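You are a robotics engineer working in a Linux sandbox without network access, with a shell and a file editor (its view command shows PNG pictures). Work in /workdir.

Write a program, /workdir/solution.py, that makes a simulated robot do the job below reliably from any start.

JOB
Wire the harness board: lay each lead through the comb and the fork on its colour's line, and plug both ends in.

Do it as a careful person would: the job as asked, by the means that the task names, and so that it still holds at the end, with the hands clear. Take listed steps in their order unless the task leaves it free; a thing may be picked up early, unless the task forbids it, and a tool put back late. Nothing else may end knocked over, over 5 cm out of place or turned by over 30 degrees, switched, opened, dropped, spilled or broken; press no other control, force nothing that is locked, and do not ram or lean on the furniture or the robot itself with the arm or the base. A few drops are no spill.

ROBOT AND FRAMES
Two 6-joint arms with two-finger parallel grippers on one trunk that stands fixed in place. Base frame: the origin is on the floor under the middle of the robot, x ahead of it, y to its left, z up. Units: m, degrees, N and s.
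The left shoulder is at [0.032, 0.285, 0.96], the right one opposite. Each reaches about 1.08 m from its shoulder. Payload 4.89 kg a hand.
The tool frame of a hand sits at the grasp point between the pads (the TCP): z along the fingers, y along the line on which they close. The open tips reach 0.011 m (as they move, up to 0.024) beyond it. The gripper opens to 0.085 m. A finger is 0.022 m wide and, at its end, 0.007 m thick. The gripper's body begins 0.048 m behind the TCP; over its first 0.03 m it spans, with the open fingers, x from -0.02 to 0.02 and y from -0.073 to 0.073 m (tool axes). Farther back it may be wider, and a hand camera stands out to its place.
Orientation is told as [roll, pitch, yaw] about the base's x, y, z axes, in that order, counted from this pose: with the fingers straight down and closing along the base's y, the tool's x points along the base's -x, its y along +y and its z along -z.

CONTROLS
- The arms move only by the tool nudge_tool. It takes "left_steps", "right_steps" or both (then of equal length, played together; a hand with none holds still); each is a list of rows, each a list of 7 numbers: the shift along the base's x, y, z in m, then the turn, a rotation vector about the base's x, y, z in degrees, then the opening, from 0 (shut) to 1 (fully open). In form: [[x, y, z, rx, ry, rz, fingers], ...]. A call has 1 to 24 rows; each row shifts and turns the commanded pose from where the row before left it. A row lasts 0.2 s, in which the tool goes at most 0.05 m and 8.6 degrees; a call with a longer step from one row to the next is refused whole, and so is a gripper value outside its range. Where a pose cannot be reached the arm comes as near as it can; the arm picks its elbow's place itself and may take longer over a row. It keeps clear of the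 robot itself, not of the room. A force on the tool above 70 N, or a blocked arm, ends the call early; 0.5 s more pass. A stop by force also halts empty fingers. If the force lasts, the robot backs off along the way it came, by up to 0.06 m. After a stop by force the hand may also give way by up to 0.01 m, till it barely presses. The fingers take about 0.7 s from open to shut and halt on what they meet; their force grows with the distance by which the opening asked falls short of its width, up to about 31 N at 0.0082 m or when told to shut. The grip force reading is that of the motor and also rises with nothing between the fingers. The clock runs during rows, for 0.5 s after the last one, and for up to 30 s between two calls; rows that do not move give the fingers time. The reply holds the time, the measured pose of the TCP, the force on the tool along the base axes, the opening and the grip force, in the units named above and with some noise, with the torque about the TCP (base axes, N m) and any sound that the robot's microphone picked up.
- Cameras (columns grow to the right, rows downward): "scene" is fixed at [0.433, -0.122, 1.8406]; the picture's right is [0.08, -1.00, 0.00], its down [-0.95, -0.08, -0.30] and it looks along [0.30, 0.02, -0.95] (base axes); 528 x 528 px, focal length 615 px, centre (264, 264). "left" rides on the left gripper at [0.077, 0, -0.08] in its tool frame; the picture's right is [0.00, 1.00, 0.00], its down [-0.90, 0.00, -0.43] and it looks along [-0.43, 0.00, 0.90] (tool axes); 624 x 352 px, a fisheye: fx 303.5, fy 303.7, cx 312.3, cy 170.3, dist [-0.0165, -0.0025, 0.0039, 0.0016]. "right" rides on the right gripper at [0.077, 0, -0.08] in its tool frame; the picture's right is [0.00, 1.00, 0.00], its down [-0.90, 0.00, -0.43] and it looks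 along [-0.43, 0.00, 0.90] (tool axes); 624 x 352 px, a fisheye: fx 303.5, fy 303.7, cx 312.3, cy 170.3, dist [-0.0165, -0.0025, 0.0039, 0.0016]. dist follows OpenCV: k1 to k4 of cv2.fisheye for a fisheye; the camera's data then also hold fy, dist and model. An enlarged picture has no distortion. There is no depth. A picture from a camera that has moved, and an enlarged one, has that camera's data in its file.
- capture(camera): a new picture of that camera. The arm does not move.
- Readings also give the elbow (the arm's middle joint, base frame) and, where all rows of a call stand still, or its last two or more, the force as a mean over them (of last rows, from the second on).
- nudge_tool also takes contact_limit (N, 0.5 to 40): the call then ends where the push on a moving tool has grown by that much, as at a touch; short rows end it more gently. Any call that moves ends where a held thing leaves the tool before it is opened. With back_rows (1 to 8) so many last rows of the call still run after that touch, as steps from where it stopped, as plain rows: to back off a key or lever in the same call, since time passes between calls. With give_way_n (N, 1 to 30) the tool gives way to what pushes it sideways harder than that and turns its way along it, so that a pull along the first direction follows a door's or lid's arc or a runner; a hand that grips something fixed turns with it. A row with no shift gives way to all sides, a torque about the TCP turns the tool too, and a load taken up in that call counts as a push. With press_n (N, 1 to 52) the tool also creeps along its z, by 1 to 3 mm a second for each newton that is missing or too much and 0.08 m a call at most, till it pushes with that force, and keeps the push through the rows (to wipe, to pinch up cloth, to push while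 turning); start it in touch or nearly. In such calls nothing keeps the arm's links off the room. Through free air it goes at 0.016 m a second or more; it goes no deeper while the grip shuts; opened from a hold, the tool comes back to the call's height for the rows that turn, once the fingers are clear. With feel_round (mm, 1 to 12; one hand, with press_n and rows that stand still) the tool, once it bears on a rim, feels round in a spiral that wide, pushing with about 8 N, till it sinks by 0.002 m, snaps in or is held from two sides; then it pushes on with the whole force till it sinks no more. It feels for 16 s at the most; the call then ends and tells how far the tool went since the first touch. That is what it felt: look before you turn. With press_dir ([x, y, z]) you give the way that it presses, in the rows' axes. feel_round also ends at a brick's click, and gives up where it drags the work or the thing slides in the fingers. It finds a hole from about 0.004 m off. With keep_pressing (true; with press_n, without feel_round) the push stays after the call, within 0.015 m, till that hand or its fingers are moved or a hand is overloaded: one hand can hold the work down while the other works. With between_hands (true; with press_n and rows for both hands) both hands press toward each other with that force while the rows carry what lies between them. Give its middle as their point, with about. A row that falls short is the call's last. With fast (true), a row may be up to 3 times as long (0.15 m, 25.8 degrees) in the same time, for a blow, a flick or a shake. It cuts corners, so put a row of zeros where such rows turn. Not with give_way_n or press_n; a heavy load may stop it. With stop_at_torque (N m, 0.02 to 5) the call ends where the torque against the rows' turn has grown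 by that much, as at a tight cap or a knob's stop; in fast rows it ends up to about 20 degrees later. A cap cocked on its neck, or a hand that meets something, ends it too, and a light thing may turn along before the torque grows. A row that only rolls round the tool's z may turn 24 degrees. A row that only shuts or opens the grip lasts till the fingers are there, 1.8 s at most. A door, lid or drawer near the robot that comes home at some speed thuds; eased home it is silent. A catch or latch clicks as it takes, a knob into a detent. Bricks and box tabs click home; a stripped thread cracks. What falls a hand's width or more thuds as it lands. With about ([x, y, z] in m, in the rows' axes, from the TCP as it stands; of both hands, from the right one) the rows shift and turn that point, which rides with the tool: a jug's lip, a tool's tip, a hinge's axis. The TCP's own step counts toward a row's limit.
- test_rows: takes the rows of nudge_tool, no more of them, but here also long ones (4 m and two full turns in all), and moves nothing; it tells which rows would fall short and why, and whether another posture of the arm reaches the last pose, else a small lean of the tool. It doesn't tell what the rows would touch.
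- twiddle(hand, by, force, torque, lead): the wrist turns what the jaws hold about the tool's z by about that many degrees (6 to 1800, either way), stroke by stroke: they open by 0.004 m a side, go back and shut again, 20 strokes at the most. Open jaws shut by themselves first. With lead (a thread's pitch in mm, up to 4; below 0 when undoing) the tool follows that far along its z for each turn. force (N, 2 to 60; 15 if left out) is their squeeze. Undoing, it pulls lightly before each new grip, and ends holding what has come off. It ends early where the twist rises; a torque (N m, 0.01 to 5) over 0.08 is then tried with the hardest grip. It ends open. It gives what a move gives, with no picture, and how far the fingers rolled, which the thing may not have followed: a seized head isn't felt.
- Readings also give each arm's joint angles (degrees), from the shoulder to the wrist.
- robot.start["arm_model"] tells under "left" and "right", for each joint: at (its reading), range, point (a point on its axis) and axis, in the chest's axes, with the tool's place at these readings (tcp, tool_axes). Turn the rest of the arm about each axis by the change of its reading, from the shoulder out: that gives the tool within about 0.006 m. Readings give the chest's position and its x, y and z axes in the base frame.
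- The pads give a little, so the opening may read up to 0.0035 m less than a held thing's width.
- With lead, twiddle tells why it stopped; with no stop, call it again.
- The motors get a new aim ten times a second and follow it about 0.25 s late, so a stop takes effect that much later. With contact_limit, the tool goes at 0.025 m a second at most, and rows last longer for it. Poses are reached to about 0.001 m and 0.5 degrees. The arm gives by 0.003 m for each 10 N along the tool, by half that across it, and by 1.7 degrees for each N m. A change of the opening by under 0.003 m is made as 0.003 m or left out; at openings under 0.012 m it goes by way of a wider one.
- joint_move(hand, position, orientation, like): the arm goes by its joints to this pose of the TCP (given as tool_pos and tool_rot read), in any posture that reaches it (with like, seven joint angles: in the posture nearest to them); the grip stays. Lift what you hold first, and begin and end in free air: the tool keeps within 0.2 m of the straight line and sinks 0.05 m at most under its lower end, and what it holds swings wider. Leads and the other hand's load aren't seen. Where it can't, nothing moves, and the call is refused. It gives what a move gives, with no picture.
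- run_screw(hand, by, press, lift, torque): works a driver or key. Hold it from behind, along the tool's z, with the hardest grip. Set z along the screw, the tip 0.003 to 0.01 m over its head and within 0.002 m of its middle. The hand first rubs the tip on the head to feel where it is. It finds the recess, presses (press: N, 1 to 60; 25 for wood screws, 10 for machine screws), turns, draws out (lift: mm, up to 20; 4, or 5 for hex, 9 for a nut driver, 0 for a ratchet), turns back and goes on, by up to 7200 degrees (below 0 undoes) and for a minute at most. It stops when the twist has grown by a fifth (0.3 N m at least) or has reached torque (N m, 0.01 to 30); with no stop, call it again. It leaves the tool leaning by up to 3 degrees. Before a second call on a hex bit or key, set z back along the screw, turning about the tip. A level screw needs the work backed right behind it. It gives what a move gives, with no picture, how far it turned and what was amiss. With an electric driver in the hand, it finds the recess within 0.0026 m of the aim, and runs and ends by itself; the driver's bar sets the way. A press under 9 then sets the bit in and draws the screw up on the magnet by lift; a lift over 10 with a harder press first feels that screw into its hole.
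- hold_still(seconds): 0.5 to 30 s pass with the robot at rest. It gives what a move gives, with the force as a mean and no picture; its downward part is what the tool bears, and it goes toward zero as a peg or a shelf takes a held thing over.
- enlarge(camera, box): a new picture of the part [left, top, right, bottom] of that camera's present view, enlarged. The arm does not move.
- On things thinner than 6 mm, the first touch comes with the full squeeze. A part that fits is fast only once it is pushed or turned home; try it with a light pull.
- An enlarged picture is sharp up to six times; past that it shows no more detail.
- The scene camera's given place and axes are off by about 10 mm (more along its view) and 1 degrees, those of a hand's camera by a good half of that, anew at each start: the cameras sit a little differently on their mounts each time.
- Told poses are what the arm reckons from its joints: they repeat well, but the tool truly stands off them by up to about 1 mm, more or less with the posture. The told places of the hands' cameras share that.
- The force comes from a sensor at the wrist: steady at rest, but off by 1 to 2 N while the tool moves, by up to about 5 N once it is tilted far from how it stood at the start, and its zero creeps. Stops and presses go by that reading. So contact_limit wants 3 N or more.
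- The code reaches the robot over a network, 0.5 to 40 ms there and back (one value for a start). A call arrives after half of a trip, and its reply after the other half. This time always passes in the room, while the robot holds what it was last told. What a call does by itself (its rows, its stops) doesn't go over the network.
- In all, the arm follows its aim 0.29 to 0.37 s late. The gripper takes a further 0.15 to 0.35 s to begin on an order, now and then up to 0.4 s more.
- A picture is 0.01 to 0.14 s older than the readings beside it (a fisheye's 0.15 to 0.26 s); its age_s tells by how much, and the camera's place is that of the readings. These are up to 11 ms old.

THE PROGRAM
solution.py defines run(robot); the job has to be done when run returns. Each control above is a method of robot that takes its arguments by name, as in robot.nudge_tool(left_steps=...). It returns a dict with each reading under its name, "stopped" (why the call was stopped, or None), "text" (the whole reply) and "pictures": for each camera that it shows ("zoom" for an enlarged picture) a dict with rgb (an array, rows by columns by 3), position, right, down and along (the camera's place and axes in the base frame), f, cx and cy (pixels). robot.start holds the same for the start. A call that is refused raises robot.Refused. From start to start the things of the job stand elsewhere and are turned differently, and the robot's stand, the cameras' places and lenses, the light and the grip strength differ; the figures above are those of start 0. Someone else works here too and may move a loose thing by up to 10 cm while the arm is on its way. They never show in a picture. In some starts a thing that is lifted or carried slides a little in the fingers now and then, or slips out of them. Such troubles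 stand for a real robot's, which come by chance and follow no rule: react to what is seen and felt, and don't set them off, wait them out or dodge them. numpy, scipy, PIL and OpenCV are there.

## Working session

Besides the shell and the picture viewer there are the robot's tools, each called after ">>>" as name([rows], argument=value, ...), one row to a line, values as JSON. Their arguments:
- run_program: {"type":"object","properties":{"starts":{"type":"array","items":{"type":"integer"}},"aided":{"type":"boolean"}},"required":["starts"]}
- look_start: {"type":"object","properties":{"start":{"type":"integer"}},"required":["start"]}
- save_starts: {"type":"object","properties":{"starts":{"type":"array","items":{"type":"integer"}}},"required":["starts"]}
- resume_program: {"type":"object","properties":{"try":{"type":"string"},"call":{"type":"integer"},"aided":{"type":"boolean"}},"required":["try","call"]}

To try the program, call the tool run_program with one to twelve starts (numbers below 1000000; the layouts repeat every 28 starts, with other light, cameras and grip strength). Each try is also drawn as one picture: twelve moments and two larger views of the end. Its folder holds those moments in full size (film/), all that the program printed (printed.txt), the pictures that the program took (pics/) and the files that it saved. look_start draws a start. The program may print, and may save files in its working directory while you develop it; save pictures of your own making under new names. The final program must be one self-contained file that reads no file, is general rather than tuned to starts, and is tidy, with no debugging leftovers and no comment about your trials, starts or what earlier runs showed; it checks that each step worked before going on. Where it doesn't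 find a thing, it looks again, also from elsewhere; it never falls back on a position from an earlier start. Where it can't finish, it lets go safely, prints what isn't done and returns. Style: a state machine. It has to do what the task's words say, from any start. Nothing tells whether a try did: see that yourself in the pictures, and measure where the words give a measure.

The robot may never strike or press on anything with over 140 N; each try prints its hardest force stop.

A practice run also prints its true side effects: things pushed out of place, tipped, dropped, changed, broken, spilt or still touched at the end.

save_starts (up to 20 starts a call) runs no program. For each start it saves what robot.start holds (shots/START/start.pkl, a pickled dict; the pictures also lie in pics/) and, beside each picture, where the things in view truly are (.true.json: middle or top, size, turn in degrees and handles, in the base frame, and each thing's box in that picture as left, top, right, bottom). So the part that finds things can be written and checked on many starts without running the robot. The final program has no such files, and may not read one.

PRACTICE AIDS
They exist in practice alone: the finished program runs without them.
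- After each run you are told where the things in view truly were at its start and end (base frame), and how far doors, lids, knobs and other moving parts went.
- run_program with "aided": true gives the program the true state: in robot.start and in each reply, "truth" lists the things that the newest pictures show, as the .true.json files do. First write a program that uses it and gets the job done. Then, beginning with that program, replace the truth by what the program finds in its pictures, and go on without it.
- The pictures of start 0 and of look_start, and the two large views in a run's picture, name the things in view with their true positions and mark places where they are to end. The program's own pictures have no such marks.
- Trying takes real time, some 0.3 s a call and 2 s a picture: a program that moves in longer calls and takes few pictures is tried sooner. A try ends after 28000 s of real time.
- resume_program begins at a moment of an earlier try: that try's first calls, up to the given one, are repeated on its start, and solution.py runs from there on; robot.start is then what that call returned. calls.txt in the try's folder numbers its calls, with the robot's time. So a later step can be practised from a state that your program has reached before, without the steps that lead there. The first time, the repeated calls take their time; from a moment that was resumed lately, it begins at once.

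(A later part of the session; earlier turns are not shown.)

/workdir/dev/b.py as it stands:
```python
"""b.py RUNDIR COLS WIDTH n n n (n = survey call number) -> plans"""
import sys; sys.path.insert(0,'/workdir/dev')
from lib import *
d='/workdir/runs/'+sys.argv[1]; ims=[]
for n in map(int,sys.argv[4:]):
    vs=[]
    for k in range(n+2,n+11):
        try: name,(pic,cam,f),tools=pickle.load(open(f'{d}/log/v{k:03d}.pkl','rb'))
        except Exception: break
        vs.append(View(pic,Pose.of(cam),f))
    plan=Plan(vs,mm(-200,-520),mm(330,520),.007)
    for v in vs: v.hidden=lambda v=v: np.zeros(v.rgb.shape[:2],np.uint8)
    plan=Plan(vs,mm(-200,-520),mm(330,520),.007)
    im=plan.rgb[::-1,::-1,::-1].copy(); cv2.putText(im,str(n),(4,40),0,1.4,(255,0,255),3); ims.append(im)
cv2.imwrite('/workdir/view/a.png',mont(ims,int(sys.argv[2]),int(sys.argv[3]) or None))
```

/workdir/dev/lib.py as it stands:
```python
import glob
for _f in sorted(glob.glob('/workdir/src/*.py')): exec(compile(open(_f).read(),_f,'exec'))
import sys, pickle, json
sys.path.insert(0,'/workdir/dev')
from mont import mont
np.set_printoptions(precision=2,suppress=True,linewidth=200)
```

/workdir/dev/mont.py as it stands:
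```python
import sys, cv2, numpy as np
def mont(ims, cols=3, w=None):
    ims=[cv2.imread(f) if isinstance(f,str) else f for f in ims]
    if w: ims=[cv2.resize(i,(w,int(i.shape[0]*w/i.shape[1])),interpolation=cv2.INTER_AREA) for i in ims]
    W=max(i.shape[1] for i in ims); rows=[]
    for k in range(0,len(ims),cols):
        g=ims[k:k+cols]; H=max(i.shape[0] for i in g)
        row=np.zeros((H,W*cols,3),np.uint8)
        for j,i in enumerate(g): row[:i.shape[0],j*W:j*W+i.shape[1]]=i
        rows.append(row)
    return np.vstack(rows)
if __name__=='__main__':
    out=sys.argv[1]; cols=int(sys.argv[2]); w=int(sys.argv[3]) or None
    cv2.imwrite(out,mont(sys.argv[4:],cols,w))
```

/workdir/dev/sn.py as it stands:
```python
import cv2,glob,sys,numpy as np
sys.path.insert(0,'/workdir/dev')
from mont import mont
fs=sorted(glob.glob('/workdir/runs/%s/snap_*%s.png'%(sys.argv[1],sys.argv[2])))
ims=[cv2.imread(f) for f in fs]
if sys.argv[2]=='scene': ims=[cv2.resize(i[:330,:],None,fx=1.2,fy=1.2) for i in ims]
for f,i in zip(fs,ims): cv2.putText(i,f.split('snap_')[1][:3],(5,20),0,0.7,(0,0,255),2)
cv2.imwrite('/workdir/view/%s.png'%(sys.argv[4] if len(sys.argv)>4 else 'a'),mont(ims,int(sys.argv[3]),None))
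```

>>> run_program(starts=[3,5,31,33,24,52])

```text
start 3: the program ran to its end; ended at 657 s after 491 calls; force stops 0; side effects: none; picture: runs/036_start3/film.png
truly, at the start (base frame, m): sensor lead middle [1.022, 0.003, 0.745]; lead plug middle [1.082, 0.236, 0.747], turned -10.0 degrees; lead plug middle [0.979, -0.231, 0.747], turned -176.0 degrees; sensor lead middle [1.013, -0.065, 0.743]; lead plug middle [1.008, 0.214, 0.747], turned -7.0 degrees; lead plug middle [1.016, -0.342, 0.747], turned 162.0 degrees; sensor lead middle [0.963, -0.082, 0.743]; lead plug middle [0.953, 0.2, 0.747], turned 2.0 degrees; lead plug middle [0.973, -0.364, 0.747], turned -178.0 degrees; sensor lead middle [0.719, -0.122, 0.743]; lead plug middle [0.724, 0.123, 0.747], turned -1.0 degrees; lead plug middle [0.713, -0.366, 0.747], turned 179.0 degrees
truly, at the end (base frame, m): sensor lead middle [0.883, -0.025, 0.759]; lead plug middle [0.888, 0.192, 0.772], turned -1.0 degrees; lead plug middle [0.896, -0.227, 0.772], turned 180.0 degrees; sensor lead middle [0.827, -0.056, 0.76]; lead plug middle [0.848, 0.192, 0.772], turned 0.0 degrees; lead plug middle [0.851, -0.302, 0.771], turned 180.0 degrees; sensor lead middle [0.814, -0.07, 0.758]; lead plug middle [0.808, 0.192, 0.772], turned 0.0 degrees; lead plug middle [0.805, -0.302, 0.771], turned 179.0 degrees; sensor lead middle [0.77, -0.031, 0.758]; lead plug middle [0.768, 0.192, 0.772], turned 1.0 degrees; lead plug middle [0.76, -0.227, 0.771], turned -180.0 degrees
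All four leads are wired.

start 5: the program ran to its end; ended at 468 s after 345 calls; force stops 0; side effects: none; picture: runs/036_start5/film.png
truly, at the start (base frame, m): sensor lead middle [0.943, -0.073, 0.743]; lead plug middle [0.942, 0.171, 0.747], turned 0.0 degrees; lead plug middle [0.944, -0.318, 0.747], turned -180.0 degrees; sensor lead middle [1.002, -0.056, 0.745]; lead plug middle [0.98, 0.225, 0.747], turned 5.0 degrees; lead plug middle [1.028, -0.335, 0.748], turned 178.0 degrees; sensor lead middle [0.898, 0.051, 0.743]; lead plug middle [0.878, 0.333, 0.747], turned 4.0 degrees; lead plug middle [0.918, -0.23, 0.747], turned -176.0 degrees; sensor lead middle [0.652, 0.053, 0.743]; lead plug middle [0.653, 0.298, 0.747], turned 0.0 degrees; lead plug middle [0.651, -0.191, 0.747], turned 180.0 degrees
truly, at the end (base frame, m): sensor lead middle [0.835, -0.033, 0.758]; lead plug middle [0.838, 0.192, 0.772], turned 0.0 degrees; lead plug middle [0.846, -0.227, 0.772], turned 180.0 degrees; sensor lead middle [0.793, -0.074, 0.76]; lead plug middle [0.798, 0.192, 0.772], turned 0.0 degrees; lead plug middle [0.801, -0.302, 0.772], turned -180.0 degrees; sensor lead middle [0.772, -0.073, 0.758]; lead plug middle [0.758, 0.192, 0.772], turned 0.0 degrees; lead plug middle [0.755, -0.302, 0.772], turned 180.0 degrees; sensor lead middle [0.721, -0.031, 0.758]; lead plug middle [0.718, 0.192, 0.772], turned 0.0 degrees; lead plug middle [0.71, -0.227, 0.772], turned -180.0 degrees
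All four leads are wired.

start 31: the program ran to its end; ended at 538 s after 434 calls; force stops 0; side effects: none; picture: runs/036_start31/film.png
truly, at the start (base frame, m): sensor lead middle [1.022, 0.003, 0.745]; lead plug middle [1.082, 0.236, 0.747], turned -10.0 degrees; lead plug middle [0.979, -0.231, 0.747], turned -176.0 degrees; sensor lead middle [1.013, -0.065, 0.743]; lead plug middle [1.008, 0.214, 0.747], turned -7.0 degrees; lead plug middle [1.016, -0.342, 0.747], turned 162.0 degrees; sensor lead middle [0.963, -0.082, 0.743]; lead plug middle [0.953, 0.2, 0.747], turned 2.0 degrees; lead plug middle [0.973, -0.364, 0.747], turned -178.0 degrees; sensor lead middle [0.719, -0.122, 0.743]; lead plug middle [0.724, 0.123, 0.747], turned -1.0 degrees; lead plug middle [0.713, -0.366, 0.747], turned 179.0 degrees
truly, at the end (base frame, m): sensor lead middle [0.953, -0.04, 0.745]; lead plug middle [0.946, 0.202, 0.747], turned -1.0 degrees; lead plug middle [0.959, -0.282, 0.747], turned -171.0 degrees; sensor lead middle [0.955, -0.112, 0.743]; lead plug middle [0.933, 0.166, 0.747], turned -5.0 degrees; lead plug middle [0.968, -0.388, 0.747], turned 164.0 degrees; sensor lead middle [0.818, -0.076, 0.758]; lead plug middle [0.808, 0.192, 0.772], turned 0.0 degrees; lead plug middle [0.805, -0.302, 0.771], turned 180.0 degrees; sensor lead middle [0.771, -0.031, 0.758]; lead plug middle [0.768, 0.191, 0.771], turned 0.0 degrees; lead plug middle [0.76, -0.227, 0.771], turned 180.0 degrees
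yellow: the plug does not sit properly in the fingers
red: the cord has not come out of the chart's foot
blue: a plug lies where it cannot be taken
red: a plug lies where it cannot be taken
blue: a cord lies where it cannot be taken
red: a plug lies where it cannot be taken
blue: a plug lies where it cannot be taken
red: a cord lies where it cannot be taken

start 33: the program ran to its end; ended at 451 s after 335 calls; force stops 0; side effects: none; picture: runs/036_start33/film.png
truly, at the start (base frame, m): sensor lead middle [0.943, -0.073, 0.743]; lead plug middle [0.942, 0.171, 0.747], turned 0.0 degrees; lead plug middle [0.944, -0.318, 0.747], turned -180.0 degrees; sensor lead middle [1.002, -0.056, 0.745]; lead plug middle [0.98, 0.225, 0.747], turned 5.0 degrees; lead plug middle [1.028, -0.335, 0.748], turned 178.0 degrees; sensor lead middle [0.898, 0.051, 0.743]; lead plug middle [0.878, 0.333, 0.747], turned 4.0 degrees; lead plug middle [0.918, -0.23, 0.747], turned -176.0 degrees; sensor lead middle [0.652, 0.053, 0.743]; lead plug middle [0.653, 0.298, 0.747], turned 0.0 degrees; lead plug middle [0.651, -0.191, 0.747], turned 180.0 degrees
truly, at the end (base frame, m): sensor lead middle [0.832, -0.031, 0.759]; lead plug middle [0.838, 0.192, 0.772], turned -1.0 degrees; lead plug middle [0.846, -0.227, 0.772], turned 180.0 degrees; sensor lead middle [0.802, -0.074, 0.76]; lead plug middle [0.798, 0.192, 0.772], turned 0.0 degrees; lead plug middle [0.801, -0.302, 0.772], turned -180.0 degrees; sensor lead middle [0.772, -0.074, 0.758]; lead plug middle [0.758, 0.192, 0.772], turned 0.0 degrees; lead plug middle [0.755, -0.302, 0.772], turned 180.0 degrees; sensor lead middle [0.721, -0.031, 0.758]; lead plug middle [0.718,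 0.192, 0.772], turned 0.0 degrees; lead plug middle [0.71, -0.227, 0.771], turned -180.0 degrees
All four leads are wired.

start 24: the program ran to its end; ended at 433 s after 329 calls; force stops 0; side effects: none; picture: runs/036_start24/film.png
truly, at the start (base frame, m): sensor lead middle [0.993, -0.05, 0.743]; lead plug middle [0.993, 0.194, 0.747], turned 0.0 degrees; lead plug middle [0.993, -0.294, 0.747], turned 180.0 degrees; sensor lead middle [1.06, -0.082, 0.743]; lead plug middle [1.075, 0.199, 0.747], turned -3.0 degrees; lead plug middle [1.044, -0.364, 0.747], turned 177.0 degrees; sensor lead middle [0.958, -0.124, 0.743]; lead plug middle [0.955, 0.158, 0.747], turned 0.0 degrees; lead plug middle [0.96, -0.406, 0.747], turned -180.0 degrees; sensor lead middle [0.705, -0.049, 0.743]; lead plug middle [0.707, 0.195, 0.747], turned -1.0 degrees; lead plug middle [0.702, -0.294, 0.747], turned 179.0 degrees
truly, at the end (base frame, m): sensor lead middle [0.879, -0.03, 0.758]; lead plug middle [0.888, 0.192, 0.772], turned 0.0 degrees; lead plug middle [0.896, -0.227, 0.772], turned 180.0 degrees; sensor lead middle [0.842, -0.07, 0.758]; lead plug middle [0.848, 0.192, 0.772], turned 0.0 degrees; lead plug middle [0.851, -0.302, 0.772], turned 180.0 degrees; sensor lead middle [0.814, -0.07, 0.758]; lead plug middle [0.808, 0.192, 0.772], turned 0.0 degrees; lead plug middle [0.805, -0.302, 0.772], turned 180.0 degrees; sensor lead middle [0.77, -0.031, 0.758]; lead plug middle [0.768, 0.192, 0.772], turned 0.0 degrees; lead plug middle [0.76, -0.227, 0.772], turned 180.0 degrees
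All four leads are wired.

start 52: the program ran to its end; ended at 408 s after 325 calls; force stops 0; side effects: none; picture: runs/036_start52/film.png
truly, at the start (base frame, m): sensor lead middle [0.993, -0.05, 0.743]; lead plug middle [0.993, 0.194, 0.747], turned 0.0 degrees; lead plug middle [0.993, -0.295, 0.747], turned 180.0 degrees; sensor lead middle [1.06, -0.083, 0.743]; lead plug middle [1.075, 0.199, 0.747], turned -3.0 degrees; lead plug middle [1.044, -0.364, 0.747], turned 177.0 degrees; sensor lead middle [0.958, -0.124, 0.743]; lead plug middle [0.955, 0.158, 0.747], turned 0.0 degrees; lead plug middle [0.96, -0.406, 0.747], turned -180.0 degrees; sensor lead middle [0.705, -0.049, 0.743]; lead plug middle [0.707, 0.195, 0.747], turned -1.0 degrees; lead plug middle [0.702, -0.294, 0.747], turned 179.0 degrees
truly, at the end (base frame, m): sensor lead middle [0.879, -0.03, 0.759]; lead plug middle [0.888, 0.192, 0.772], turned 0.0 degrees; lead plug middle [0.896, -0.227, 0.772], turned 180.0 degrees; sensor lead middle [0.843, -0.071, 0.759]; lead plug middle [0.848, 0.192, 0.772], turned 0.0 degrees; lead plug middle [0.851, -0.302, 0.772], turned 180.0 degrees; sensor lead middle [0.814, -0.071, 0.758]; lead plug middle [0.808, 0.192, 0.772], turned 0.0 degrees; lead plug middle [0.805, -0.302, 0.772], turned 180.0 degrees; sensor lead middle [0.77, -0.031, 0.758]; lead plug middle [0.768, 0.192, 0.772], turned 0.0 degrees; lead plug middle [0.76, -0.227, 0.772], turned -180.0 degrees
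All four leads are wired.
```

```bash
cd /workdir && for s in 3 31 5 33; do echo "#### $s"; grep -E "^== |^!!|bench" runs/036_start$s/out.txt | grep -vE "lay_|plug_j|plug_h|carry|grasp" | sed 's/^== //' | awk '{ if ($1=="bench") print; else printf "%s | ", $0 }' | cut -c1-420; echo; done; grep -A40 "draw_out" runs/036_start31/out.txt | cut -c1-140 | head -48
```

```text
#### 3
n0 t0 find_board  | n2 t3 calibrate  | n14 t16 survey  |    bench {'red': ([[255, 290, 81], [152, -178, -84]], 0.0), 'blue': ([[181, 267, 84], [189, -289, -108]], 1.0), 'yellow': ([[125, 253, 93], [145, -312, -87]], 0.0), 'green': ([[-105, 176, 90], [-115, -314, -90]], 0.0)} chart [227.5   9.5   1.2] ['red']
n24 t20 look green | n27 t26 relocate green | n34 t38 look green | n76 t96 survey green |    bench {'red': ([[255, 290, 81], [152, -178, -84]], 0.0), 'blue': ([[181, 267, 84], [189, -289, -108]], 1.0), 'yellow': ([[125, 253, 93], [145, -312, -87]], 0.0)} chart [227.5   9.5   1.2] ['red']
n86 t100 look yellow | n89 t105 relocate yellow | n96 t119 look yellow | n98 t122 survey yellow |    bench {'red': ([[255, 290, 81], [151, -180, -87]], 0.6), 'blue': ([[181, 267, 84], [189, -289, -108]], 1.6), 'yellow': ([[81, 216, 93], [146, -340, -87]], 0.0)} chart [227.5   9.5   1.2] ['red']
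n108 t126 look yellow | n148 t186 survey yellow |    bench {'red': ([[255, 290, 81], [151, -179, -87]], 0.0), 'blue': ([[181, 267, 84], [189, -289, -108]], 1.0)} chart [227.5   9.5   1.2] ['red']
n158 t189 look red | n160 t195 unsnag red | n167 t208 survey red |    bench {'red': ([[135, 304, 99], [150, -188, -84]], 0.0), 'blue': ([[123, 265, 87], [190, -289, -99]], 1.0)} chart [176.   14.5  14.8] ['red']
n177 t211 look red | n181 t220 unsnag red | n181 t220 slide_chart red | n186 t239 survey red |    bench {'red': ([[124, 147, 96], [164, -306, -57]], 0.0), 'blue': ([[108, 210, 84], [199, -341, -96]], 1.0)} chart [ 205.5 -123.    27.7] ['red']
n196 t244 look red | n198 t249 unsnag red | n198 t249 draw_out red | n251 t326 survey red |    bench {'red': ([[133, 425, 66], [108, -56, -84]], 0.0), 'blue': ([[125, 250, 84], [144, -316, -87]], 1.3)} chart [ 138.  -122.5    7.4] ['blue']
n261 t330 look red | n264 t336 relocate red | n271 t350 look red | n315 t411 survey red |    bench {'blue': ([[133, 248, 81], [144, -316, -87]], 0.0)} chart [ 138.  -122.5    7.4] ['blue']
n325 t415 look blue | n327 t420 unsnag blue | n327 t420 draw_out blue | n347 t458 survey blue |    bench {'blue': ([[134, 308, 75], [136, -256, -87]], 0.0)} chart [ 136. -109.    6.] ['blue']
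n357 t462 look blue | n359 t468 unsnag blue | n359 t468 slide_chart blue | n363 t484 survey blue |    bench {'blue': ([[131, 292, 84], [140, -272, -84]], 0.0)} chart [ 137.5 -148.5    8.3] ['blue']
n373 t488 look blue | n375 t494 unsnag blue | n375 t494 draw_out blue | n395 t528 survey blue |    bench {'blue': ([[136, 359, 57], [129, -199, -87]], 0.0)} chart [ 136.  -142.5    7.7] []
n405 t533 slide_chart  | n410 t556 survey  |    bench {'blue': ([[136, 359, 60], [130, -199, -87]], 0.0)} chart [203.    3.    4.2] []
n420 t560 look blue | n462 t621 survey blue |    bench {} chart [202.5   3.    4. ] []
n472 t625 slide_chart  | n476 t642 survey  |    bench {} chart [209.   1.   3.] []
n486 t646 inspect  | !! All four leads are wired. | 

#### 31
n0 t0 find_board  | n2 t3 calibrate  | n14 t16 survey  |    bench {'red': ([[254, 287, 81], [152, -181, -87]], 0.0), 'blue': ([[180, 264, 81], [188, -292, -108]], 1.0), 'yellow': ([[125, 251, 93], [145, -314, -87]], 0.0), 'green': ([[-104, 174, 90], [-115, -317, -90]], 0.0)} chart [228.   10.    1.1] ['red']
n24 t20 look green | n27 t26 relocate green | n34 t39 look green | n76 t100 survey green |    bench {'red': ([[254, 287, 81], [152, -181, -84]], 0.0), 'blue': ([[180, 264, 84], [189, -292, -108]], 1.0), 'yellow': ([[125, 251, 90], [145, -314, -87]], 0.0)} chart [228.   10.    1.1] ['red']
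n86 t104 look yellow | n89 t109 relocate yellow | n96 t126 look yellow | n99 t132 survey yellow |    bench {'red': ([[254, 287, 81], [151, -181, -87]], 0.6), 'blue': ([[180, 264, 81], [188, -292, -108]], 1.6), 'yellow': ([[82, 226, 96], [145, -331, -87]], 0.0)} chart [228.   10.    1.1] ['red']
n109 t136 look yellow | n149 t198 survey yellow |    bench {'red': ([[254, 287, 81], [151, -181, -87]], 0.6), 'blue': ([[180, 264, 81], [188, -292, -108]], 1.6), 'yellow': ([[-20, 238, 84]], 0.0)} chart [228.   10.    1.1] ['red']
n159 t202 unplug yellow | n163 t213 recover yellow | n167 t220 survey yellow |    bench {'red': ([[254, 287, 81], [151, -181, -87]], 0.6), 'blue': ([[180, 264, 81], [188, -292, -108]], 1.6), 'yellow': ([[-20, 238, 84], [-19, -243, -123]], 0.0)} chart [228.   10.    1.1] ['red']
n177 t223 look yellow | n179 t228 unplug yellow | !! yellow: the plug does not sit properly in the fingers | n184 t236 recover yellow | n188 t243 survey yellow |    bench {'red': ([[254, 287, 81], [151, -181, -87]], 0.6), 'blue': ([[180, 264, 84], [188, -292, -108]], 1.6), 'yellow': ([[-14, 228, 90], [-27, -250, -153]], 0.0)} chart [228.   10.    1.1] ['red']
n198 t246 look yellow | n201 t252 relocate yellow | n208 t266 look yellow | n248 t326 survey yellow |    bench {'red': ([[254, 287, 81], [151, -181, -87]], 0.0), 'blue': ([[180, 264, 84], [188, -292, -108]], 1.0)} chart [228.   10.    1.1] ['red']
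n258 t329 look red | n260 t335 unsnag red | n267 t348 survey red |    bench {'red': ([[131, 292, 99], [151, -188, -81]], 0.0), 'blue': ([[123, 260, 87], [189, -292, -99]], 1.0)} chart [175.5  13.   14.6] ['red']
n277 t352 look red | n279 t358 unsnag red | n279 t358 slide_chart red | n284 t380 survey red |    bench {'red': ([[130, 144, 93], [168, -307, -57]], 0.0), 'blue': ([[108, 198, 84], [202, -351, -96]], 1.0)} chart [ 202.  -124.5   27.1] ['red']
n294 t384 look red | n296 t390 unsnag red | n296 t390 draw_out red | !! red: the cord has not come out of the chart's foot | n333 t454 recover red | n336 t457 survey red |    bench {'red': ([[116, 252, 93], [159, -232, -78]], 0.0), 'blue': ([[106, 213, 84], [203, -341, -81]], 1.0)} chart [ 201.  -123.    26.2] ['red']
n346 t461 look blue | n349 t466 relocate blue | n356 t480 look blue | n359 t484 relocate blue | !! blue: a plug lies where it cannot be taken | n359 t484 recover blue | n365 t490 survey blue |    bench {'red': ([[118, 253, 90], [132, -232, -81]], 0.0), 'blue': ([[106, 217, 84], [141, -339, -105]], 1.0)} chart [ 201.5 -122.5   26. ] ['red']
n375 t494 look red | n377 t500 unsnag red | n377 t500 draw_out red | !! red: a plug lies where it cannot be taken | n377 t500 recover red | n380 t503 survey red |    bench {'red': ([[118, 253, 90], [132, -232, -81]], 0.0), 'blue': ([[106, 217, 81], [141, -339, -105]], 1.0)} chart [ 201.5 -122.5   26. ] ['red']
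n390 t507 tug blue | !! blue: a cord lies where it cannot be taken | n390 t507 recover blue | n390 t507 survey blue |    bench {'red': ([[118, 253, 90], [132, -232, -81]], 0.0), 'blue': ([[106, 217, 84], [141, -339, -105]], 1.0)} chart [ 201.5 -122.5   26. ] ['red']
n400 t510 look red | n402 t515 unsnag red | n402 t515 draw_out red | !! red: a plug lies where it cannot be taken | n402 t515 recover red | n405 t518 survey red |    bench {'red': ([[118, 252, 90], [132, -232, -81]], 0.0), 'blue': ([[106, 217, 84], [141, -339, -105]], 1.0)} chart [ 201.5 -122.5   26. ] ['red']
n415 t522 look blue | n418 t528 relocate blue | !! blue: a plug lies where it cannot be taken | n418 t528 recover blue | n424 t534 survey blue |    bench {'red': ([[118, 252, 90], [132, -232, -81]], 0.0), 'blue': ([[106, 217, 84], [141, -339, -105]], 1.0)} chart [ 201.5 -122.5   26. ] ['red']
n434 t538 tug red | !! red: a cord lies where it cannot be taken | n434 t538 recover red | 

#### 5
n0 t0 find_board  | n2 t2 calibrate  | n14 t16 survey  |    bench {'red': ([[163, 221, 90], [166, -268, -90]], 0.0), 'blue': ([[202, 274, 96], [250, -285, -93]], 0.0), 'yellow': ([[100, 382, 93], [139, -180, -87]], 0.0), 'green': ([[-125, 348, 90], [-127, -141, -90]], 0.0)} chart [264.5  16.  -13.2] ['blue']
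n24 t20 look green | n66 t83 survey green |    bench {'red': ([[163, 221, 90], [166, -268, -90]], 0.0), 'blue': ([[202, 274, 96], [250, -285, -93]], 0.0), 'yellow': ([[100, 382, 96], [139, -180, -87]], 0.0)} chart [264.5  16.  -13.2] ['blue']
n76 t87 look yellow | n116 t149 survey yellow |    bench {'red': ([[163, 221, 90], [166, -268, -90]], 0.0), 'blue': ([[202, 274, 96], [250, -286, -93]], 0.0)} chart [264.5  16.  -13.2] ['blue']
n126 t152 look red | n171 t218 survey red |    bench {'blue': ([[202, 274, 96], [250, -285, -93]], 0.0)} chart [264.5  16.  -13.2] ['blue']
n181 t222 look blue | n183 t228 unsnag blue | n190 t241 survey blue |    bench {'blue': ([[203, 261, 90], [139, -291, -117]], 0.0)} chart [228.   -1.  -19.4] ['blue']
n200 t245 look blue | n202 t250 unsnag blue | n202 t250 slide_chart blue | n208 t271 survey blue |    bench {'blue': ([[228, 330, 48], [175, -185, -78]], 0.0)} chart [227.   97.5 -32.9] ['blue']
n218 t275 look blue | n220 t280 unsnag blue | n220 t280 draw_out blue | n253 t343 survey blue |    bench {'blue': ([[175, 207, 72], [184, -327, -93]], 0.0)} chart [223.5  94.  -32.1] []
n263 t347 slide_chart  | n268 t369 survey  |    bench {'blue': ([[175, 209, 69], [184, -328, -93]], 0.0)} chart [257.5  38.5 -17. ] []
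n278 t373 look blue | n281 t378 relocate blue | n288 t392 look blue | n330 t454 survey blue |    bench {} chart [257.5  38.  -16.9] []
n340 t457 inspect  | !! All four leads are wired. | 

#### 33
n0 t0 find_board  | n2 t2 calibrate  | n14 t16 survey  |    bench {'red': ([[164, 221, 90], [165, -264, -90]], 0.0), 'blue': ([[202, 275, 96], [248, -282, -93]], 0.0), 'yellow': ([[100, 383, 93], [139, -178, -87]], 0.0), 'green': ([[-125, 347, 90], [-127, -140, -90]], 0.0)} chart [264.5  18.  -13.6] ['blue']
n23 t20 look green | n65 t80 survey green |    bench {'red': ([[164, 221, 90], [165, -264, -90]], 0.0), 'blue': ([[202, 275, 96], [248, -282, -93]], 0.0), 'yellow': ([[100, 383, 93], [139, -178, -87]], 0.0)} chart [264.5  18.  -13.6] ['blue']
n74 t83 look yellow | n114 t143 survey yellow |    bench {'red': ([[164, 221, 90], [165, -265, -90]], 0.0), 'blue': ([[202, 275, 96], [248, -282, -93]], 0.0)} chart [264.5  18.  -13.6] ['blue']
n123 t146 look red | n167 t208 survey red |    bench {'blue': ([[202, 275, 96], [248, -282, -93]], 0.0)} chart [264.5  18.  -13.6] ['blue']
n176 t212 look blue | n178 t217 unsnag blue | n185 t230 survey blue |    bench {'blue': ([[204, 261, 90], [139, -285, -120]], 0.0)} chart [229.    1.5 -19.8] ['blue']
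n194 t234 look blue | n196 t239 unsnag blue | n196 t239 slide_chart blue | n202 t260 survey blue |    bench {'blue': ([[227, 322, 48], [173, -193, -78]], 0.0)} chart [228.   92.  -32.2] ['blue']
n211 t263 look blue | n213 t269 unsnag blue | n213 t269 draw_out blue | n246 t330 survey blue |    bench {'blue': ([[176, 187, 72], [173, -345, -99]], 0.0)} chart [226.5  90.5 -30.2] []
n255 t334 slide_chart  | n260 t355 survey  |    bench {'blue': ([[176, 187, 72], [173, -345, -99]], 0.0)} chart [257.   45.5 -17.2] []
n269 t359 look blue | n272 t365 relocate blue | n279 t377 look blue | n321 t437 survey blue |    bench {} chart [257.   45.5 -17.2] []
n330 t441 inspect  | !! All four leads are wired. | 

== n296 t390 draw_out red
       mv n298 l [129.9 163.6  27. ] err [-0.5 -1.1 -0.7] F [-1.   0.6 -0. ] gap 25.1
     n299 stopped in row 6 (left hand): the force on the tool changed by as much as was asked; the c | None
       mv n299 l [131.3 155.6  14.7] err [0.9 1.2 1.8] F [-0.7  0.8  0.5] gap 25.1
       mv n300 l [131.3 155.8  14.9] err [0.  0.2 0.2] F [-0.7  0.9  0.6] gap 18.2
       mv n301 r [96.1 53.7 97.9] err [-0.5 -0.5 -0.7] F [ 0.3  1.  -0.2] gap 85.1
       mv n302 r [136.4  43.6  41. ] err [ 0.7 -1.7 -0.3] F [ 0.8  0.7 -0.4] gap 85.1
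       mv n303 l [129.7 155.1  22.1] err [-0.7 -0.4 -0.4] F [-0.6  0.4 -0.8] gap 18.2
       mv n304 l [125.2 163.5  25.1] err [-0.1 -2.  -0.2] F [-0.  -4.9 -1. ] gap 18.2
       mv n305 l [120.  171.9  27.4] err [-0.2 -3.6 -0.7] F [  0.6 -10.8  -1.3] gap 18.2
       mv n307 l [114.9 178.8  29.9] err [-0.3 -6.7 -1. ] F [  3.  -15.5  -2.3] gap 18.2
       mv n308 l [109.8 191.3  33.3] err [-0.3 -4.2 -0.4] F [ 1.4 -9.9 -1.4] gap 18.2
       mv n310 l [104.4 199.4  35.4] err [-0.7 -6.1 -1.1] F [  3.5 -13.2  -2.5] gap 18.2
       mv n311 l [104.8 209.2  35.7] err [-0.3 -6.3 -0.8] F [  2.8 -14.9  -2.6] gap 18.2
       mv n313 l [104.6 219.6  35.7] err [-0.5 -5.9 -0.8] F [  2.1 -13.7  -2. ] gap 18.2
       mv n314 l [104.4 229.7  35.4] err [-0.7 -5.8 -1.1] F [  3.1 -14.3  -2.5] gap 18.2
       mv n316 l [104.2 239.3  35.4] err [-0.9 -6.2 -1.1] F [  3.2 -14.1  -2.7] gap 18.5
       mv n317 l [104.7 250.7  35.5] err [-0.3 -4.8 -1. ] F [ 1.4 -9.8 -2.1] gap 18.5
       mv n319 l [104.9 259.7  35.7] err [-0.1 -5.8 -0.8] F [  2.6 -14.2  -2.2] gap 18.5
       mv n320 l [104.7 267.9  35.1] err [-0.3 -7.6 -1.4] F [  3.3 -16.6  -2.5] gap 18.5
       mv n322 l [104.7 277.4  34.9] err [-0.3 -8.1 -1.6] F [  4.  -18.   -2.7] gap 18.5
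       mv n323 l [104.4 287.1  35. ] err [-0.6 -8.4 -1.5] F [  2.5 -20.3  -4.2] gap 18.5
       mv n325 l [104.8 296.4  35.8] err [-0.2 -9.1 -0.7] F [  3.1 -16.8  -0.2] gap 18.5
       mv n326 l [106. 306.  34.] err [ 1.  -9.5 -2.5] F [  7.6 -21.9  -4.9] gap 18.2
     n328 stopped in row 4 (left hand): the held thing left the tool; the commanded pose is now the  | None
       mv n328 l [104.6 325.2  36.7] err [-0.4 -0.3  0.2] F [-1.   0.1 -0.5] gap 0.0
       mv n329 l [129.7 324.3  22.2] err [-0.6 -0.2 -0.3] F [-0.5  0.6 -0.5] gap 0.0
       mv n330 l [130.9 324.5  15.2] err [ 0.6 -0.   0.7] F [-0.7  0.9 -0.2] gap 0.0
       mv n331 l [131.2 324.1  16.3] err [ 0.3 -0.4  1.1] F [-0.6 -0.4  3.5] gap 26.7
       mv n332 l [130.8 339.5  83.4] err [-0.4  1.  -1.6] F [-0.5  0.6 -0.5] gap 26.1
       mv n333 r [ 99.2  64.2 139.3] err [-0.3 -0.1 -0.4] F [ 1.   0.8 -0.7] gap 85.1
!! red: the cord has not come out of the chart's foot
== n333 t454 recover red
       mv n334 l [130.6 346.2  93.3] err [-0.4  0.3  0.1] F [-1.1  0.5 -0.1] gap 26.1
       mv n335 l [130.6 346.2  93.3] err [0. 0. 0.] F [-0.7  0.2 -0.1] gap 26.1
       mv n336 l [130.7 360.3 113.3] err [-0.  -0.3 -0.4] F [-0.7  0.7 -0.5] gap 26.1
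== n336 t457 survey red
       mv n337 l [-449.   549.2  298.3] err [-0.9 -0.7 -0. ] F [0.1 0.5 0.1] gap 26.1 r [-448.1 -450.2  297.3] err [ 0.3 -0.1 -1. ] F [ 0.1 
   bench {'red': ([[116, 252, 93], [159, -232, -78]], 0.0), 'blue': ([[106, 213, 84], [203, -341, -81]], 1.0)} chart [ 201.  -123.    26.2] 
== n346 t461 look blue
       mv n347 l [103.4 214.7  79.1] err [ 0.2  0.4 -0.9] F [-0.1  0.9  0. ] gap 26.1 r [ 184.8 -341.2   78.6] err [-0.1 -0.1  0.5] F [0.2 0
--
== n377 t500 draw_out red
!! red: a plug lies where it cannot be taken
== n377 t500 recover red
       mv n378 l [114.  253.   91.7] err [-0.  -0.1 -0.5] F [-0.4  0.8 -0.2] gap 26.1
       mv n379 l [114.  253.   91.9] err [-0.  -0.   0.2] F [-0.4  0.8 -0.5] gap 26.1
       mv n380 l [113.  253.2 117.2] err [-0.3 -0.   0.3] F [ 0.1  0.7 -0.2] gap 26.1
```

```bash
cd /workdir && grep -A42 "n198 t249 draw_out" runs/036_start3/out.txt | grep " l \[" | sed 's/.*mv //' | sed 's/err \[[^]]*\]//' | cut -c1-90; for s in 5 33; do grep -A32 "draw_out" runs/036_start$s/out.txt | grep " r \[" | sed 's/.*F \[//;s/\].*//' | awk '{printf "%s ", $2}'; echo; done; python3 dev/b.py 036_start31 2 900 149 284 336 365; python3 dev/sn.py 036_start31 scene 3 b
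```

```text
n199 l [122.8 163.5  29.3]  F [0.3 1.  0.4] gap 24.8
n200 l [123.5 151.6  14.6]  F [0.7 1.4 0.1] gap 24.8
n201 l [123.6 151.5  14.7]  F [0.4 1.  0.4] gap 17.9
n204 l [123.4 152.8  25.1]  F [ 0.6  0.5 -0.6] gap 17.9
n205 l [123.3 160.2  27. ]  F [ 1.  -4.4 -0.5] gap 17.9
n206 l [121.7 168.1  29. ]  F [ 1.6 -9.4 -2.1] gap 17.9
n208 l [121.8 177.4  32.2]  F [  3.1 -11.1  -2.6] gap 17.9
n209 l [120.8 186.6  34.9]  F [  5.1 -15.1  -2.5] gap 17.9
n211 l [120.1 197.6  38.1]  F [ 1.1 -8.7  0.3] gap 18.4
n212 l [120.1 207.9  38.6]  F [  2.4 -10.6  -1.1] gap 18.4
n214 l [120.2 217.3  38.5]  F [ 1.  -8.3  1.2] gap 17.9
n215 l [120.2 227.7  38.4]  F [ 0.7 -8.8  0.6] gap 17.9
n217 l [120.  237.5  37.5]  F [ 0.5 -8.1 -1.4] gap 17.9
n218 l [119.7 247.1  38.1]  F [  1.5 -11.1  -1.6] gap 17.9
n220 l [120.3 256.8  38.1]  F [  2.2 -13.7  -2.5] gap 17.9
n221 l [120.  266.5  37.9]  F [  0.8 -12.1  -0.5] gap 17.9
n223 l [119.7 276.7  37.5]  F [ -0.6 -10.7  -1.5] gap 17.9
n224 l [119.5 287.6  37.3]  F [-0.2 -9.3 -0.5] gap 17.9
n226 l [119.6 297.6  37. ]  F [-1.6 -9.3 -1.6] gap 17.9
n227 l [119.8 307.5  37.4]  F [-0.4 -9.7 -0.4] gap 17.9
n229 l [120.3 317.8  37.1]  F [-1.4 -9.4 -2. ] gap 17.9
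n230 l [120.  325.4  37.7]  F [  1.3 -15.1  -1.6] gap 17.9
n232 l [119.8 334.7  37.5]  F [ -0.8 -16.2  -0.2] gap 17.9
n233 l [119.7 344.4  36.9]  F [  0.6 -15.8  -1.3] gap 18.4
n235 l [119.3 353.7  36.8]  F [  0.9 -17.7   0.4] gap 17.9
n236 l [119.9 363.   37.5]  F [  0.5 -18.4   0.6] gap 17.9
n238 l [120.3 382.9  38.6]  F [0.2 0.9 0.4] gap 17.9
n239 l [120.4 392.7  38.4]  F [0.3 0.7 0.4] gap 17.9
n241 l [120.3 402.8  38.4]  F [0.  0.9 0.2] gap 17.9
n242 l [120.3 412.1  38.5]  F [0.2 0.8 0.4] gap 17.9
n244 l [119.9 422.9  38.3]  F [ 0.   0.4 -0.1] gap 17.9
n245 l [120.  432.6  38.1]  F [-0.2  0.4  0.3] gap 17.9
n247 l [123.4 431.3  24.5]  F [0.1 1.3 0.2] gap 17.9
n248 l [123.7 431.   18.3]  F [0.1 0.6 1.6] gap 17.9
n249 l [123.7 431.   18.4]  F [0.2 0.8 0.9] gap 25.9
n250 l [123.2 447.9  83.9]  F [ 0.4  0.7 -0.4] gap 25.9
n252 l [-447.9  550.8  298.5]  F [ 0.1 -0.4  0.5] gap 25.9 r [-447.9 -449.6  297.6] err [ 
0.1 0. 0.1 0.7 1.4 5.6 10.1 11.1 11.7 12.3 11.9 10.6 6.8 0.7 0.3 0.5 0.5 1. 0.7 0.8 -0.1 -0.2 -0.2 0.4 0.2 0.1 
0.6 0.2 0.1 1. 5.3 8.8 13.6 18. 17.8 15.7 11.9 18.4 22.9 0.9 0.9 0.9 0.9 0.7 0.7 0.6 0.4 0.6 0.8 0.7 -0.1 0.3 
```

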